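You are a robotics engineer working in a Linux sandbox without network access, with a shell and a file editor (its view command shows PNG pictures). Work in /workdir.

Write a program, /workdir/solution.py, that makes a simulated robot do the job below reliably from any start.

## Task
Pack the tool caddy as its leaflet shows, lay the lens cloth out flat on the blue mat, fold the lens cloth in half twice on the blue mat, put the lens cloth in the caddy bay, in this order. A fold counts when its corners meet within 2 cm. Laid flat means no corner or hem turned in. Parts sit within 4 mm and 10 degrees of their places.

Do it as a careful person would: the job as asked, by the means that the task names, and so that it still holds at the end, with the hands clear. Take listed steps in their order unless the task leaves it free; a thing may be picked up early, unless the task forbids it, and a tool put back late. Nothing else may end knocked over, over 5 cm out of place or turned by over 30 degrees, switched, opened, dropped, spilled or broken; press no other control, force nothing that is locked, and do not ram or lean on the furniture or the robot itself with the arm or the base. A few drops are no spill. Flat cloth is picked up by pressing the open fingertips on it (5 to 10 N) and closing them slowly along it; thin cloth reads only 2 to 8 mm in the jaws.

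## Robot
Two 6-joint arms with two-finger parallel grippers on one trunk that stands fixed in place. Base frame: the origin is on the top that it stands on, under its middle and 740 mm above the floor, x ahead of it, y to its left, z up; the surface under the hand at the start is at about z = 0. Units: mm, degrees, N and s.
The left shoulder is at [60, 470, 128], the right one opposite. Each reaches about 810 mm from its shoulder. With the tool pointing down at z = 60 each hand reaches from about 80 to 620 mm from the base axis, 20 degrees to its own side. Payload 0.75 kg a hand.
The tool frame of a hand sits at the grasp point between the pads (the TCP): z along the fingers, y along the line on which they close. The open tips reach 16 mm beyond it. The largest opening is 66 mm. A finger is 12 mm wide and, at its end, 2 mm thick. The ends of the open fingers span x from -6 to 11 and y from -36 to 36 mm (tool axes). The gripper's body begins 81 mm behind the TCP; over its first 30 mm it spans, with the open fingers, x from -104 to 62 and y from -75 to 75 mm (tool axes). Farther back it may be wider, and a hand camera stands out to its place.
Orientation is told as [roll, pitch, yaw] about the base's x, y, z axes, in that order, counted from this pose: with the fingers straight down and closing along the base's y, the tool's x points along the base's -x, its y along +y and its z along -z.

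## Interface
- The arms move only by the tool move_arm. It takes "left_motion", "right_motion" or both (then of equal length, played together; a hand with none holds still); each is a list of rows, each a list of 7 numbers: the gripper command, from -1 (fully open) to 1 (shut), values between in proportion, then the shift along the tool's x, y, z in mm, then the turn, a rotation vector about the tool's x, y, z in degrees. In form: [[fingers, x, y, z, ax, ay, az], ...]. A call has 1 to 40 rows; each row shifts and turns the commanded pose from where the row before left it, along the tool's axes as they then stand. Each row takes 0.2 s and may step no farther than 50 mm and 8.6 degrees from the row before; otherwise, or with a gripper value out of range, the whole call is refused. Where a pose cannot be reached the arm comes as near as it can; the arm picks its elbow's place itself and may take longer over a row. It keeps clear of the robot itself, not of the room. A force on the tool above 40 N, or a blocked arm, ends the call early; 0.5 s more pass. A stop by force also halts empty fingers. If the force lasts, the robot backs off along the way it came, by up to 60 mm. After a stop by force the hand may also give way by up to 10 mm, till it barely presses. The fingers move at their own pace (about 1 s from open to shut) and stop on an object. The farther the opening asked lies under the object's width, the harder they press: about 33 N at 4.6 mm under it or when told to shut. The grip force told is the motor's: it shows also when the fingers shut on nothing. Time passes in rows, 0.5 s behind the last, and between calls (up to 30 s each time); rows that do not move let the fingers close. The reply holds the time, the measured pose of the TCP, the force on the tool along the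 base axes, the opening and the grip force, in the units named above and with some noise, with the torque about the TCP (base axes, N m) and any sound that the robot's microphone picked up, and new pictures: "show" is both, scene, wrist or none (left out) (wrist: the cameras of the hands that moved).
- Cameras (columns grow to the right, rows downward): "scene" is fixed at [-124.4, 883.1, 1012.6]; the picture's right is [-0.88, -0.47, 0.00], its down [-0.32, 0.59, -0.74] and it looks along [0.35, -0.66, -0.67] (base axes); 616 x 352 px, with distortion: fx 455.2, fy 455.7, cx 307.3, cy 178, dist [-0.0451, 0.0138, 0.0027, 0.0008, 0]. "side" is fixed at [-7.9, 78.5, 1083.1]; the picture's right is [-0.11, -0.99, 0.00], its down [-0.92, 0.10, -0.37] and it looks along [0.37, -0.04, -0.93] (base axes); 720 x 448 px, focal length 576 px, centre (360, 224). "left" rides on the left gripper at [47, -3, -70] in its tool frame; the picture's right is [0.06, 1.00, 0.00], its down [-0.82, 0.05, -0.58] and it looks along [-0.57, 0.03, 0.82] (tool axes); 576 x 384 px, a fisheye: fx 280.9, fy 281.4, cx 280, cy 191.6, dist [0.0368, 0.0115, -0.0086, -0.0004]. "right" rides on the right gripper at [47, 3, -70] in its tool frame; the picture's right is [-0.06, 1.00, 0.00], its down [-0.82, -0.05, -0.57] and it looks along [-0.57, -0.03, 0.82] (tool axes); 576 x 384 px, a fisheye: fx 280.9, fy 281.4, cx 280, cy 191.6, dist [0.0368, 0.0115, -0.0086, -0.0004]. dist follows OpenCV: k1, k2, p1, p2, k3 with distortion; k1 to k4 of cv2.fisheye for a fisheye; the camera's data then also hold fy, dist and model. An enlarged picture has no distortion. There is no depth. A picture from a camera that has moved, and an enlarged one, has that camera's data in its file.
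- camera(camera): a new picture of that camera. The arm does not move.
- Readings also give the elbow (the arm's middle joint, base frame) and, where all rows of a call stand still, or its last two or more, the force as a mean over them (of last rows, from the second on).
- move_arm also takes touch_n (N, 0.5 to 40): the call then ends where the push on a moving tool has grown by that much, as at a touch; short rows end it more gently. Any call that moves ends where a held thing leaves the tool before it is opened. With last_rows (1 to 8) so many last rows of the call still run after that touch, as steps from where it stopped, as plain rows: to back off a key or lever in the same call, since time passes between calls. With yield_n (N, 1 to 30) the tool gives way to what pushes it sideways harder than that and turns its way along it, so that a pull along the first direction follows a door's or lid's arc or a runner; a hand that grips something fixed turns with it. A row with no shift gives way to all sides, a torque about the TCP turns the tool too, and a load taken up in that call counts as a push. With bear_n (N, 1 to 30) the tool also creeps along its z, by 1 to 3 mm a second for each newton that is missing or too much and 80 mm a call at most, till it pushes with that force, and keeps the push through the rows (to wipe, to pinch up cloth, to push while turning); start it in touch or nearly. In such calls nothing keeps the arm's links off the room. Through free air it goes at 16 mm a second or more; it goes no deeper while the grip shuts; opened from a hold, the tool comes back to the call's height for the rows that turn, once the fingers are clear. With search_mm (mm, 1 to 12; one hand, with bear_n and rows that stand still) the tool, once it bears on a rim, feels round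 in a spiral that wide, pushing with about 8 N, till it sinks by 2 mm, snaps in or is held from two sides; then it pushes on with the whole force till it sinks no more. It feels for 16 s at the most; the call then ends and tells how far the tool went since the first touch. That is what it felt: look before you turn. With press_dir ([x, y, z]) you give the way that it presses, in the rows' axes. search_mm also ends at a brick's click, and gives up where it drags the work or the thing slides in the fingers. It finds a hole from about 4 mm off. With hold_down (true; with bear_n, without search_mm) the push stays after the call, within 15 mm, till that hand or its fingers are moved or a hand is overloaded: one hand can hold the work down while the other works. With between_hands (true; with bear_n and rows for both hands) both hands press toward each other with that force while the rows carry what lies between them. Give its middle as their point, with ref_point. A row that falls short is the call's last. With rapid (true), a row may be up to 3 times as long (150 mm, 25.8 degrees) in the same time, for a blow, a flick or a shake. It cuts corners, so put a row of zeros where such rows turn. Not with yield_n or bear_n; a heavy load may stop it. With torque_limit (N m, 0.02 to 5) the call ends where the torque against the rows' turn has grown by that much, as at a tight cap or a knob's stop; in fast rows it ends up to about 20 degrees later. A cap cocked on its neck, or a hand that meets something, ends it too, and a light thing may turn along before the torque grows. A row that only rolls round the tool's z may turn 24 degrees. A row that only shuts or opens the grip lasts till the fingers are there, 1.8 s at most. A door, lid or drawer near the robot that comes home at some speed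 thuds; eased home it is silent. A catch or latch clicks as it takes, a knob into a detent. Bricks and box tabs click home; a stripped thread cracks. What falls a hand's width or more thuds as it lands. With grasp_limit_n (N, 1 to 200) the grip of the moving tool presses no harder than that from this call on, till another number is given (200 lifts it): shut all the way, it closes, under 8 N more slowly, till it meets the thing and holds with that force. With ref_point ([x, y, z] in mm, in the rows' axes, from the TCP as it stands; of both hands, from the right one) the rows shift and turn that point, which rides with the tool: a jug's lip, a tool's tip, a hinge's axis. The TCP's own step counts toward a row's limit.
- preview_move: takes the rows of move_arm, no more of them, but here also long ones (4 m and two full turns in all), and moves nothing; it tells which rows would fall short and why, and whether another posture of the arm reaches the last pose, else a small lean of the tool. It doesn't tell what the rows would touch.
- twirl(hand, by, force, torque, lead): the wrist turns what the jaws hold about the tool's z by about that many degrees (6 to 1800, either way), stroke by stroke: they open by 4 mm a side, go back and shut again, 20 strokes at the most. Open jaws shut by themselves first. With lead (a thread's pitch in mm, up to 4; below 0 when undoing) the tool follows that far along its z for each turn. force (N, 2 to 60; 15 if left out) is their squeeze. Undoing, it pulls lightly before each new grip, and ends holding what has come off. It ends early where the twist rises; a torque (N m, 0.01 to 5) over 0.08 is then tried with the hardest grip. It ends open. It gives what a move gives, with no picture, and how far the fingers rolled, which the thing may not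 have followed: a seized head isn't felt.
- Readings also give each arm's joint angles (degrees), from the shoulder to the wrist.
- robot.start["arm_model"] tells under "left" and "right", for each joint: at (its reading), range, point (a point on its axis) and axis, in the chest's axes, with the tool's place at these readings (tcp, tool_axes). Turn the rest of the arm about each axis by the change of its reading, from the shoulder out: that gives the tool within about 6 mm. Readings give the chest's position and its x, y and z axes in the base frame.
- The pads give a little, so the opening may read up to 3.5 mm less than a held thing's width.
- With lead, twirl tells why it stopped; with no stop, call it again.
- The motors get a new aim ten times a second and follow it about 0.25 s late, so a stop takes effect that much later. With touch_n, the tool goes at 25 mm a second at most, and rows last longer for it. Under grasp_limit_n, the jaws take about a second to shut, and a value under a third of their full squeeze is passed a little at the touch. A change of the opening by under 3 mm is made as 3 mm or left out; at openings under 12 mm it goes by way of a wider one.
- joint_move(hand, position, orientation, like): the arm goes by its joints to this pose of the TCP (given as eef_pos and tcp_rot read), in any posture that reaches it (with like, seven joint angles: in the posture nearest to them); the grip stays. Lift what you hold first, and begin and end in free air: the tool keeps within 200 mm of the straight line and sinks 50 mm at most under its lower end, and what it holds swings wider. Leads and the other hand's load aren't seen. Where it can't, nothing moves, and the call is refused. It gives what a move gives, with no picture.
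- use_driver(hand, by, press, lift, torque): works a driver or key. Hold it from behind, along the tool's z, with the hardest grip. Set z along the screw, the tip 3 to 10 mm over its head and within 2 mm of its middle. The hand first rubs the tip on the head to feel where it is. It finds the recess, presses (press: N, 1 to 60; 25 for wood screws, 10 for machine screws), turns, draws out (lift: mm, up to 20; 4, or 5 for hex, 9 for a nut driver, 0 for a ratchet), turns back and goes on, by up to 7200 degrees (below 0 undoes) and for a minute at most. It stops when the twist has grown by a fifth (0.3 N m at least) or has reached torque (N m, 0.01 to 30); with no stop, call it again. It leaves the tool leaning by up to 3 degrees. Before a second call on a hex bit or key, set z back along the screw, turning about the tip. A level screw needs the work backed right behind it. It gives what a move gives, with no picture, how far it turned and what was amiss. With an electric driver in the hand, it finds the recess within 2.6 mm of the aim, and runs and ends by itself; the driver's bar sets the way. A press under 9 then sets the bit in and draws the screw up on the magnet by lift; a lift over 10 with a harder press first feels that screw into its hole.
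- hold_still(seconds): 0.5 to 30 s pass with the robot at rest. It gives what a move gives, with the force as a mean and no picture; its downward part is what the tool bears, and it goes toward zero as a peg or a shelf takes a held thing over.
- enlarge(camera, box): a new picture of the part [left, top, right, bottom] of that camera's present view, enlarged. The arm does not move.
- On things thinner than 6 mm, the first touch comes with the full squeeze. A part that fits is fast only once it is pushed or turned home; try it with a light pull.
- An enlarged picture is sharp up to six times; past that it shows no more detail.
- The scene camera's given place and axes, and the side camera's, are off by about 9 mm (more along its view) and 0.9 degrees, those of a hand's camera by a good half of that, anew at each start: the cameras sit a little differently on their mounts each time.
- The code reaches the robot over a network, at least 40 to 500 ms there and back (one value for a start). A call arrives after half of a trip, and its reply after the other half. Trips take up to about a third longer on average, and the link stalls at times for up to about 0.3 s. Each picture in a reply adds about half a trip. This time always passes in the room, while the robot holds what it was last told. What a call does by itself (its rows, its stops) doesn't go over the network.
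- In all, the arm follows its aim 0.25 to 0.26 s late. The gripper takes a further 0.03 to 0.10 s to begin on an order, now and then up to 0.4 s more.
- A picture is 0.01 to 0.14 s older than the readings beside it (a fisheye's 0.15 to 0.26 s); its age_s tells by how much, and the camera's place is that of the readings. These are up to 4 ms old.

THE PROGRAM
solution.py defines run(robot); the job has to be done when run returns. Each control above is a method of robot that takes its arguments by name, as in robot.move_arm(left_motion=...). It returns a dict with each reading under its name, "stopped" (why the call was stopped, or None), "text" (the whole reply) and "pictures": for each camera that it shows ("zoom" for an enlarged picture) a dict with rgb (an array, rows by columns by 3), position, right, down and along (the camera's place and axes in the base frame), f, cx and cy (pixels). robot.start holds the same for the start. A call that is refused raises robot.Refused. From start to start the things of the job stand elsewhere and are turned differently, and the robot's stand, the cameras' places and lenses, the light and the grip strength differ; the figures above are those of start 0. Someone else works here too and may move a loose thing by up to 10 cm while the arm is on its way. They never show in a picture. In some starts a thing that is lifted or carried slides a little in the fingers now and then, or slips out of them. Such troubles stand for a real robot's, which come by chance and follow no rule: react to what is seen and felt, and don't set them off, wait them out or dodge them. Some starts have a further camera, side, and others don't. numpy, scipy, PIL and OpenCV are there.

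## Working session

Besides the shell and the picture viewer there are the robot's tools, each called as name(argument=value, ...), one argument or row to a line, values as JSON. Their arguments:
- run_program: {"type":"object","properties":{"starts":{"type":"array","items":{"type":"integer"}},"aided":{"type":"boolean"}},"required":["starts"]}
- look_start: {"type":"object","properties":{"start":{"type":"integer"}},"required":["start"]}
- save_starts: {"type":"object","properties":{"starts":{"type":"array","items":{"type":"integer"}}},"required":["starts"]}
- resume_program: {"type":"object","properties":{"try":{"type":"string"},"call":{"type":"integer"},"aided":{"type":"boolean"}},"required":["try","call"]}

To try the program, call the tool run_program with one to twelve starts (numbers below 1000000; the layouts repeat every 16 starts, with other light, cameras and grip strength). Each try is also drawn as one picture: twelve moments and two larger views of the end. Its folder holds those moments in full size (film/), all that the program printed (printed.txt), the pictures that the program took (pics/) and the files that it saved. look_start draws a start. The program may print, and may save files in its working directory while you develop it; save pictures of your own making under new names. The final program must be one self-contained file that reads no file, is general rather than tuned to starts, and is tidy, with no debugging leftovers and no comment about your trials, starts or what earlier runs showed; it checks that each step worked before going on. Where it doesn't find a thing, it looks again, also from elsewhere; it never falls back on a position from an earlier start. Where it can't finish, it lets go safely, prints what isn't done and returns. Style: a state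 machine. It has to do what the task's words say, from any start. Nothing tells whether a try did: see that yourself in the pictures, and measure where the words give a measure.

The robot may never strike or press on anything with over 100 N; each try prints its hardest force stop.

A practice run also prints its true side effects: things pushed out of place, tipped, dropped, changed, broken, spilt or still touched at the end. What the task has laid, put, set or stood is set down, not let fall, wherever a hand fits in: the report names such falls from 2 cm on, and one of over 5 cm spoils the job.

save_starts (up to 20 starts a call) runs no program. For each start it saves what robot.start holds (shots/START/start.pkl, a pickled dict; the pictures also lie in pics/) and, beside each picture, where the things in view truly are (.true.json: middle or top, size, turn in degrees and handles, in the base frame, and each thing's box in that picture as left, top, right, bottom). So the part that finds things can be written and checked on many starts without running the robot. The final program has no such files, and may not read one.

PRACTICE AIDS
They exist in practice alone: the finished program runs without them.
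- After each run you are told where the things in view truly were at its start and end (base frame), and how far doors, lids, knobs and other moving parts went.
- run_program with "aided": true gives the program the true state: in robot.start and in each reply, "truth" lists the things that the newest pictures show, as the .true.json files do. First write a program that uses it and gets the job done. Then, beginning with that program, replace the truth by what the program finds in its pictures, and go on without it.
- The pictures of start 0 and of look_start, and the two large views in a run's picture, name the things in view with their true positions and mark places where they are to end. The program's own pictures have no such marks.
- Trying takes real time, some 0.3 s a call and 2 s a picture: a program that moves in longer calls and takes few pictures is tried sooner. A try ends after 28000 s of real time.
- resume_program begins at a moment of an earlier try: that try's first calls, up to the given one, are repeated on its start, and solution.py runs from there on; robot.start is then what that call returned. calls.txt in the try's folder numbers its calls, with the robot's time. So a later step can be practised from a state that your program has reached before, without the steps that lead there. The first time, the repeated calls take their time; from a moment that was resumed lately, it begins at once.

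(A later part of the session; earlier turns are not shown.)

View /workdir/tmp/a.png

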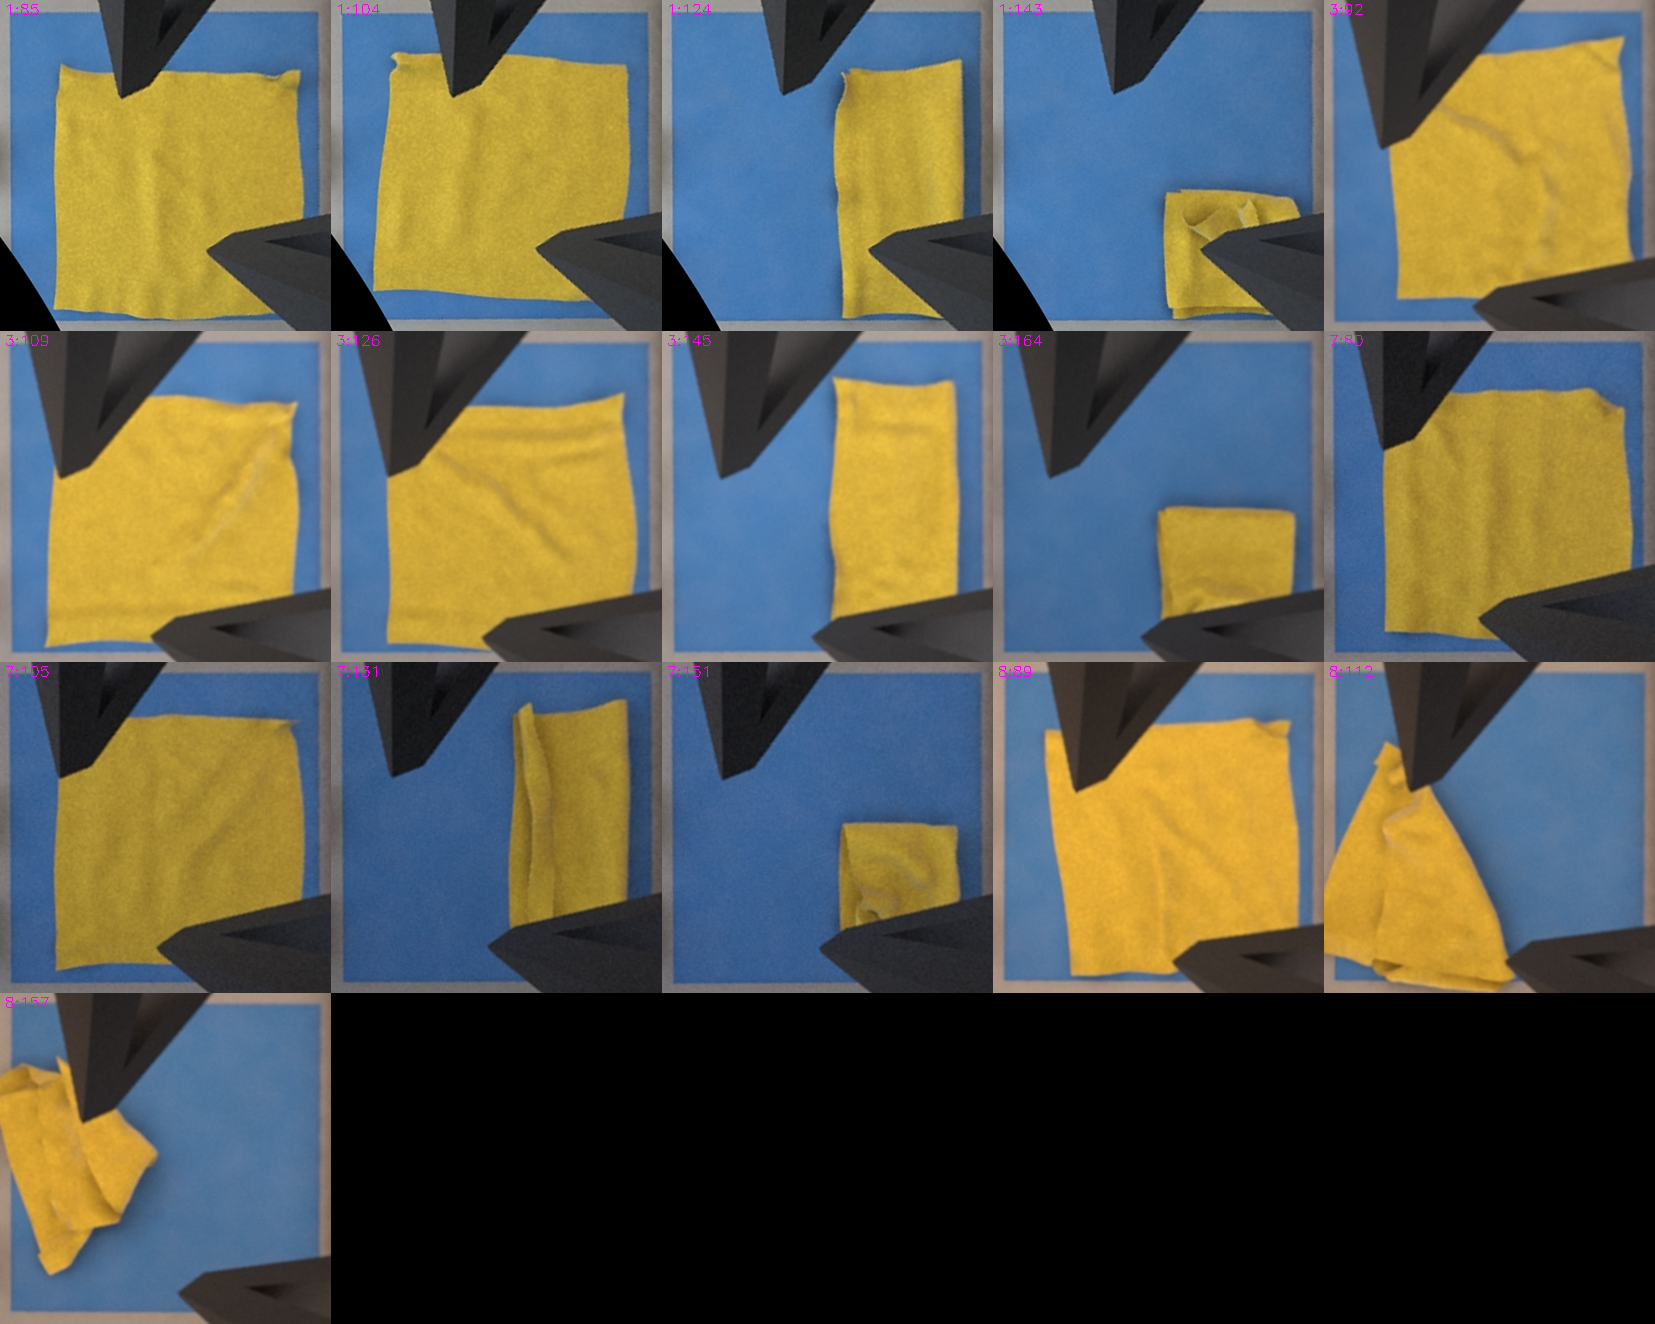

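```bash
cd /workdir; ls; wc -l src/*.py dev/*.py
```

```text
aik.py
ba.py
ba2.py
ba3.py
build.py
calls.py
cover.py
crops.py
dev
dry10.py
dryp.py
err.py
fake.py
fing.py
fingfit.py
fric.py
fric2.py
fric3.py
fric4.py
geo.py
go.sh
kin.py
lay.py
lib.py
mont.py
pdata.py
pic.py
pics
runs
shots
solution.py
src
start0
t_cal.py
tmp
tune.py
tv.py
   205 src/a_geometry.py
   216 src/b_vision.py
   443 src/c_robot.py
   231 src/d_fixtures.py
   178 src/e_parts.py
   103 src/f_workplace.py
   447 src/g_packing.py
    50 dev/cal1.py
    21 dev/cl1.py
   102 dev/cl10.py
    15 dev/cl2.py
    23 dev/cl3.py
    26 dev/cl4.py
    63 dev/cl5.py
    77 dev/cl6.py
    81 dev/cl7.py
    84 dev/cl8.py
    20 dev/cl9.py
    58 dev/cloth.py
    22 dev/e4b.py
    35 dev/exp.py
     1 dev/layouts.py
    48 dev/log.py
     2 dev/p1.py
    28 dev/packlog.py
    80 dev/plan.py
  2659 total
```

```bash
cd /workdir; cat src/a_geometry.py src/b_vision.py
```

```text
"""Packs the tool caddy, lays out and folds the lens cloth, and puts it in the caddy bay.

Lengths are in mm and angles in degrees. A pose is a 4 x 4 matrix, in the base frame unless
its name says otherwise.
"""

import copy
import itertools
from collections import Counter
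from dataclasses import dataclass
from functools import cached_property

import cv2
import numpy as np
from scipy.spatial import ConvexHull
from scipy.spatial.transform import Rotation


class Failed(Exception):
    """A step cannot be finished."""


# ---------------------------------------------------------------- geometry

UP = np.array([0.0, 0.0, 1.0])
POINTING_DOWN = np.diag([-1.0, 1.0, -1.0])


def turn(vector):
    """Rotation matrix of a rotation vector."""
    return cv2.Rodrigues(np.radians(np.asarray(vector, float)))[0]


def turn_vector(matrix):
    """Rotation vector of a rotation matrix or of a pose."""
    return Rotation.from_matrix(matrix[:3, :3]).as_rotvec(degrees=True)


def about_y(angle):
    c, s = np.cos(np.radians(angle)), np.sin(np.radians(angle))
    return np.array([[c, 0.0, s], [0.0, 1.0, 0.0], [-s, 0.0, c]])


def about_z(angle):
    c, s = np.cos(np.radians(angle)), np.sin(np.radians(angle))
    return np.array([[c, -s, 0.0], [s, c, 0.0], [0.0, 0.0, 1.0]])


def frame(position=(0, 0, 0), rotation=None):
    pose = np.eye(4)
    pose[:3, 3] = position
    if rotation is not None:
        pose[:3, :3] = rotation
    return pose


def upright(x, y, yaw=0.0, z=0.0):
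    return frame((x, y, z), about_z(yaw))


def levelled(pose, z=0.0):
    return upright(*pose[:2, 3], yaw_of(pose), z)


def inverse(pose):
    return frame(-pose[:3, :3].T @ pose[:3, 3], pose[:3, :3].T)


def apply(pose, points):
    return np.asarray(points, float) @ pose[:3, :3].T + pose[:3, 3]


def step(six):
    """Pose of a shift and a rotation vector."""
    return frame(six[:3], turn(six[3:]))


def step_between(start, end):
    """Shift and rotation vector, in the axes of start, that lead to end."""
    change = inverse(start) @ end
    return np.r_[change[:3, 3], turn_vector(change)]


def moved(pose, shift):
    return frame(pose[:3, 3] + shift, pose[:3, :3])


def raised(pose, height):
    return moved(pose, height * UP)


def unit(vectors):
    vectors = np.asarray(vectors, float)
    return vectors / np.maximum(np.linalg.norm(vectors, axis=-1, keepdims=True), 1e-9)


def heading(vector):
    return np.degrees(np.arctan2(vector[1], vector[0]))


def yaw_of(pose):
    return heading(pose[:3, 0])


def tilt_of(pose):
    return np.degrees(np.arccos(np.clip(pose[2, 2], -1, 1)))


def wrap(angle, period=360.0):
    return (angle + period / 2) % period - period / 2


def grid(*axes):
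    """All combinations of the given values, one to a row."""
    return np.stack(np.meshgrid(*axes, indexing="ij"), -1).reshape(-1, len(axes)).astype(float)


def span(reach, spacing):
    """Evenly spaced values from -reach to reach, zero among them."""
    count = int(round(reach / spacing))
    return np.arange(-count, count + 1) * float(spacing)


def hand_pose(position, yaw, lean=(0.0, 0.0)):
    """Tool pose with the fingers down, turned by yaw, then leaning toward the vector lean."""
    return frame(position, turn((lean[1], -lean[0], 0)) @ about_z(yaw) @ POINTING_DOWN)


class Solid:
    """A convex body: its face planes, and points along its edges."""

    def __init__(self, corners, spacing=2.5):
        hull = ConvexHull(np.asarray(corners, float))
        self.corners = hull.points[hull.vertices]
        self.planes = np.unique(hull.equations.round(6), axis=0)
        normals = hull.equations[:, :3]
        samples = []
        for face, neighbours in enumerate(hull.neighbors):
            for slot, other in enumerate(neighbours):
                if other < face or normals[face] @ normals[other] > 0.9999:
                    continue
                a, b = hull.points[np.delete(hull.simplices[face], slot)]
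                count = max(1, int(np.linalg.norm(b - a) / spacing))
                for share in (np.arange(count) + 0.5) / count:
                    samples.append((a + share * (b - a), unit(b - a), normals[face], normals[other]))
        self.points, self.tangents, self.normals_a, self.normals_b = np.swapaxes(samples, 0, 1)
        self.creases = (self.normals_a * self.normals_b).sum(1) < 0.5

    def placed(self, pose):
        """The same body, carried from its own axes to a pose."""
        other, rotation = copy.copy(self), pose[:3, :3]
        other.corners, other.points = apply(pose, self.corners), apply(pose, self.points)
        other.tangents, other.normals_a, other.normals_b = (
            vectors @ rotation.T for vectors in (self.tangents, self.normals_a, self.normals_b))
        normals = self.planes[:, :3] @ rotation.T
        other.planes = np.c_[normals, self.planes[:, 3] - normals @ pose[:3, 3]]
        return other

    def edges(self, eye):
        """Points and tangents of the outline and of the creases that face the eye."""
        sight = unit(eye - self.points)
        a, b = (sight * self.normals_a).sum(1), (sight * self.normals_b).sum(1)
        seen = (a * b < 0) | (self.creases & (np.minimum(a, b) > 0.1))
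        return self.points[seen], self.tangents[seen]

    def entry(self, eye, points, margin=0.0):
        """Share of the way from the eye to each point at which the body is met, or inf."""
        depth = self.planes[:, :3] @ eye + self.planes[:, 3] - margin
        rate = (points - eye) @ self.planes[:, :3].T
        share = -depth / np.where(np.abs(rate) < 1e-9, 1e-9, rate)
        first = np.where(rate <= -1e-9, share, 0.0).max(1)
        last = np.where(rate > -1e-9, share, np.inf).min(1)
        return np.where(first < last, first, np.inf)

    def hides(self, eye, points, margin=0.0):
        return self.entry(eye, points, margin) < 1

    def distance(self, points):
        """Distance of points from the body, never overstated; below zero inside."""
        return (points @ self.planes[:, :3].T + self.planes[:, 3]).max(1)


def ring(radius, height, sides):
    angles = np.radians((np.arange(sides) + 0.5) * 360 / sides)
    return np.c_[radius * np.cos(angles), radius * np.sin(angles), np.full(sides, height)]


def drum(*levels):
    """Round body through the given (radius, height) levels."""
    sides = int(6 + 2 * max(levels)[0])
    return Solid(np.vstack([ring(radius, height, sides) for radius, height in levels]))


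def block(xs, ys, zs, spacing=2.5):
    return Solid(grid(xs, ys, zs), spacing)


def clearance(points, solids):
    """Least distance between any of the points and any of the solids."""
    return min((solid.distance(points).min() for solid in solids), default=np.inf)


def hidden_by(solids, eye, points, margin=1.0):
    """Which of the points lie behind any of the solids."""
    return np.any([np.zeros(len(points), bool)] + [solid.hides(eye, points, margin) for solid in solids], axis=0)


# ---------------------------------------------------------------- pictures

HUES = {"red": (338, 369), "orange": (9, 34), "yellow": (37, 68), "green": (90, 178),
        "blue": (195, 243), "purple": (250, 300)}


def sample(image, pixels):
    """Bilinear values of an image at an array of (column, row) places."""
    pixels = np.asarray(pixels, np.float32)
    flat = pixels.reshape(-1, 2)
    width = 1024
    flat = np.vstack([flat, np.zeros((width - len(flat) % width, 2), np.float32)])
    values = cv2.remap(image, flat.reshape(-1, width, 2), None, cv2.INTER_LINEAR,
                       borderMode=cv2.BORDER_REPLICATE)
    values = values.reshape((-1,) + image.shape[2:])[:pixels.size // 2]
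    return values.reshape(pixels.shape[:-1] + image.shape[2:])


def ramp(values, low, high):
    return np.clip((values - low) / (high - low), 0, 1).astype(np.float32)


class Picture:
    """A hand camera's picture with the hand's state when it was taken."""

    def __init__(self, data, side, joints, opening, tool, camera):
        self.side, self.joints, self.opening = side, joints, opening
        self.tool, self.camera = tool, camera
        self.focal = np.array([data["f"], data.get("fy", data["f"])])
        self.centre = np.array([data["cx"], data["cy"]])
        self.bend = np.r_[np.asarray(data["dist"], float)[3::-1], 1.0]
        self.size = np.array(data["rgb"].shape[1::-1])
        self.rgb = self._balanced(cv2.GaussianBlur(data["rgb"].astype(np.float32), (0, 0), 0.7))
        self.contrast = 16 * np.sqrt(self.rgb)
        self.hue, self.saturation, self.value = cv2.split(cv2.cvtColor(self.rgb, cv2.COLOR_RGB2HSV))

    @staticmethod
    def _balanced(rgb):
        """Takes out the colour cast, so that the grey top comes out grey."""
        pixels = rgb[::4, ::4].reshape(-1, 3) + 1
        pixels = pixels[(pixels.min(1) > 45) & (pixels.max(1) < 240)]
        gain = np.ones(3, np.float32)
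        for limit in (0.3, 0.15):
            shown = pixels * gain
            grey = pixels[shown.min(1) > (1 - limit) * shown.max(1)]
            if len(grey) > 200:
                gain = 1 / np.median(grey / grey.mean(1, keepdims=True), axis=0)
        return rgb * gain

    @cached_property
    def colours(self):
        """How surely each pixel has each colour, from 0 to 1."""
        vivid = ramp(self.saturation, 0.18, 0.32) * ramp(self.value, 18, 34)
        maps = {name: vivid * ramp((high - low) / 2 - np.abs(wrap(self.hue - (low + high) / 2)), -2, 2)
                for name, (low, high) in HUES.items()}
        maps["plain"] = 1 - ramp(self.saturation, 0.28, 0.42) * ramp(self.value, 18, 34)
        shade = self.value / self._ground(1 - vivid)
        maps["dark"] = ramp(shade, 0.76, 0.58) * maps["plain"]
        maps["light"] = ramp(shade, 1.05, 1.3) * maps["plain"]
        return maps

    def _ground(self, grey):
        """Brightness that the bare top has about each pixel."""
        value, grey = self.value[::4, ::4], grey[::4, ::4]
        ground = np.quantile(value[grey >= np.median(grey)], 0.65)
        for _ in range(4):
            weight = 1e-3 + grey * (value > 0.72 * ground) * (value < 1.3 * ground)
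            ground = blurred(weight * value, 8) / blurred(weight, 8)
        return cv2.resize(ground + 1, self.value.shape[::-1])

    def pixels(self, local):
        """Pixels of points given in the camera's axes."""
        radius = np.hypot(local[..., 0], local[..., 1]) + 1e-9
        angle = np.minimum(np.arctan2(radius, local[..., 2]), 1.5)
        stretch = angle * np.polyval(self.bend, angle ** 2) / radius
        return local[..., :2] * stretch[..., None] * self.focal + self.centre

    def project(self, points):
        return self.pixels(apply(inverse(self.camera), points))

    def on_plane(self, pixels, height):
        """Places at the given height that the pixels show."""
        offset = (np.asarray(pixels, float) - self.centre) / self.focal
        radius = np.linalg.norm(offset, axis=-1, keepdims=True) + 1e-9
        angle = radius.copy()
        for _ in range(4):
            angle = radius / np.polyval(self.bend, angle ** 2)
        rays = np.concatenate([offset / radius * np.sin(angle), np.cos(angle)], -1)
        rays = rays @ self.camera[:3, :3].T
        eye = self.camera[:3, 3]
        return eye + rays * (height - eye[2]) / np.minimum(rays[..., 2:], -0.05)

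    def within(self, pixels, border=4):
        inside = (pixels > border).all(-1) & (pixels < self.size - 1 - border).all(-1)
        return inside & (np.linalg.norm((pixels - self.centre) / self.focal, axis=-1) < 1.08)

    def shows(self, points, margin=2.5):
        """Whether points are in the picture and not behind the hand's own fingers."""
        points = np.asarray(points, float)
        seen = self.within(self.project(points))
        to_tool = inverse(self.tool)
        eye, local = apply(to_tool, self.camera[:3, 3]), apply(to_tool, points[seen])
        free = np.ones(len(local), bool)
        for sign in (-1, 1):
            flip, shift = np.array([1, sign, 1]), np.array([0, self.opening / 2, 0])
            for solid in FINGER:
                free &= ~solid.hides(eye * flip - shift, local * flip - shift, margin)
        seen[seen] = free
        return seen

    def find_edges(self, pixels, normals, reach):
        """Distance along each normal to the likeliest edge within reach, and its strength."""
        offsets = span(reach + 1.5, 0.5)
        line = pixels[:, None] + offsets[:, None] * normals[:, None]
        along = 1.2 * normals[:, None, ::-1] * (-1, 1)
        profile = sum(sample(self.contrast, line + k * along) for k in (-1, 0, 1)) / 3
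        slope = np.linalg.norm(profile[:, 4:] - profile[:, :-4], axis=2)
        before, here, after = slope[:, :-2], slope[:, 1:-1], slope[:, 2:]
        offsets = offsets[3:-3]
        merit = np.sqrt(here) * np.exp(-0.5 * (offsets / (0.7 * reach)) ** 2)
        merit *= (here > before) & (here >= after)
        pick = np.arange(len(pixels)), merit.argmax(1)
        curve = np.minimum(before[pick] - 2 * here[pick] + after[pick], -1e-6)
        fine = np.clip(0.25 * (before[pick] - after[pick]) / curve, -0.25, 0.25)
        return offsets[pick[1]] + fine, here[pick] * (merit[pick] > 0)


@dataclass
class Fit:
    pose: np.ndarray        # of the thing, with the camera where it is believed to be
    change: np.ndarray      # from the expected pose, in the thing's own axes
    spread: np.ndarray      # covariance of that change
    matches: int            # edge points that lie on the model
    share: float            # their share of the points that were in view


def fit_edges(picture, edges, expected, spread, start=None, reaches=(6, 4, 3, 2, 2), masked=None):
    """Aligns a model with the edges in a picture, near the pose that is expected.

    edges(eye) gives the model's visible points and tangents in its own axes; masked(points)
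    tells which base-frame points cannot be seen.
    """
    change = np.zeros(6) if start is None else step_between(expected, start)
    prior = np.linalg.inv(spread)
    to_camera = inverse(picture.camera) @ expected
    information, matches, share = prior, 0, 0.0
    for reach in reaches:
        local = to_camera @ step(change)
        points, tangents = edges(inverse(local)[:3, 3])
        pixels = picture.pixels(apply(local, points))
        seen = picture.within(pixels, reach + 2)
        if masked:
            seen &= ~masked(apply(picture.camera @ local, points))
        if seen.sum() < 8:
            break
        points, pixels = points[seen], pixels[seen]
        along = picture.pixels(apply(local, points + 0.2 * tangents[seen])) - pixels
        normals = unit(along[:, ::-1] * (-1, 1))
        offsets, strength = picture.find_edges(pixels, normals, reach)
        found = pixels + offsets[:, None] * normals
        trust = ramp(strength, 4, 14)
        worth = trust * ramp(np.linalg.norm(along, axis=1), 0, 0.2)

        def misfit(six):
            return ((picture.pixels(apply(to_camera @ step(six), points)) - found) * normals).sum(1)

        errors = misfit(change)
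        slopes = np.stack([(misfit(change + 0.01 * axis) - errors) / 0.01 for axis in np.eye(6)], 1)
        for scale in (reach / 2, reach / 3, reach / 4, reach / 5):
            weights = worth / (1 + (errors / scale) ** 2) / max(1.0, reach / 2.5) ** 2
            information = prior + slopes.T @ (slopes * weights[:, None])
            update = -np.linalg.solve(information, slopes.T @ (weights * errors) + prior @ change)
            change, errors = change + update, errors + slopes @ update
        matches = int(((np.abs(errors) < 0.4 * reach) & (trust > 0.3)).sum())
        share = matches / len(errors)
    return Fit(expected @ step(change), change, np.linalg.inv(information), matches, share)


def best_pose(picture, poses, marks):
    """The pose under which marked points best cover their maps, and its mean score.

    marks is a list of (points in the thing's axes, map of the picture, weight).
    """
    local = inverse(picture.camera) @ np.asarray(poses)
    total = np.zeros(len(local))
    for points, image, weight in marks:
        if len(points):
            seen = points @ np.swapaxes(local[:, :3, :3], 1, 2) + local[:, None, :3, 3]
            total += weight * sample(image, picture.pixels(seen)).mean(1)
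    best = int(total.argmax())
    return poses[best], total[best] / sum(max(weight, 0) for _, _, weight in marks)


def steps(sixes):
    """Poses of many shifts and rotation vectors."""
    poses = np.tile(np.eye(4), (len(sixes), 1, 1))
    poses[:, :3, :3] = Rotation.from_rotvec(sixes[:, 3:], degrees=True).as_matrix()
    poses[:, :3, 3] = sixes[:, :3]
    return poses


def search(picture, pose, spread, marks, count=1500, rounds=4):
    """Looks round a pose, as far as its covariance allows, for the best cover of the marks."""
    draws = np.random.default_rng(0).standard_normal((rounds, count, 6))
    draws[:, 0] = 0
    root = np.linalg.cholesky(spread)
    score = 0.0
    for number, draw in enumerate(draws):
        pose, score = best_pose(picture, pose @ steps(draw @ root.T * 0.45 ** number), marks)
    return pose, score


def blurred(image, pixels):
    return cv2.GaussianBlur(image, (0, 0), pixels)
```

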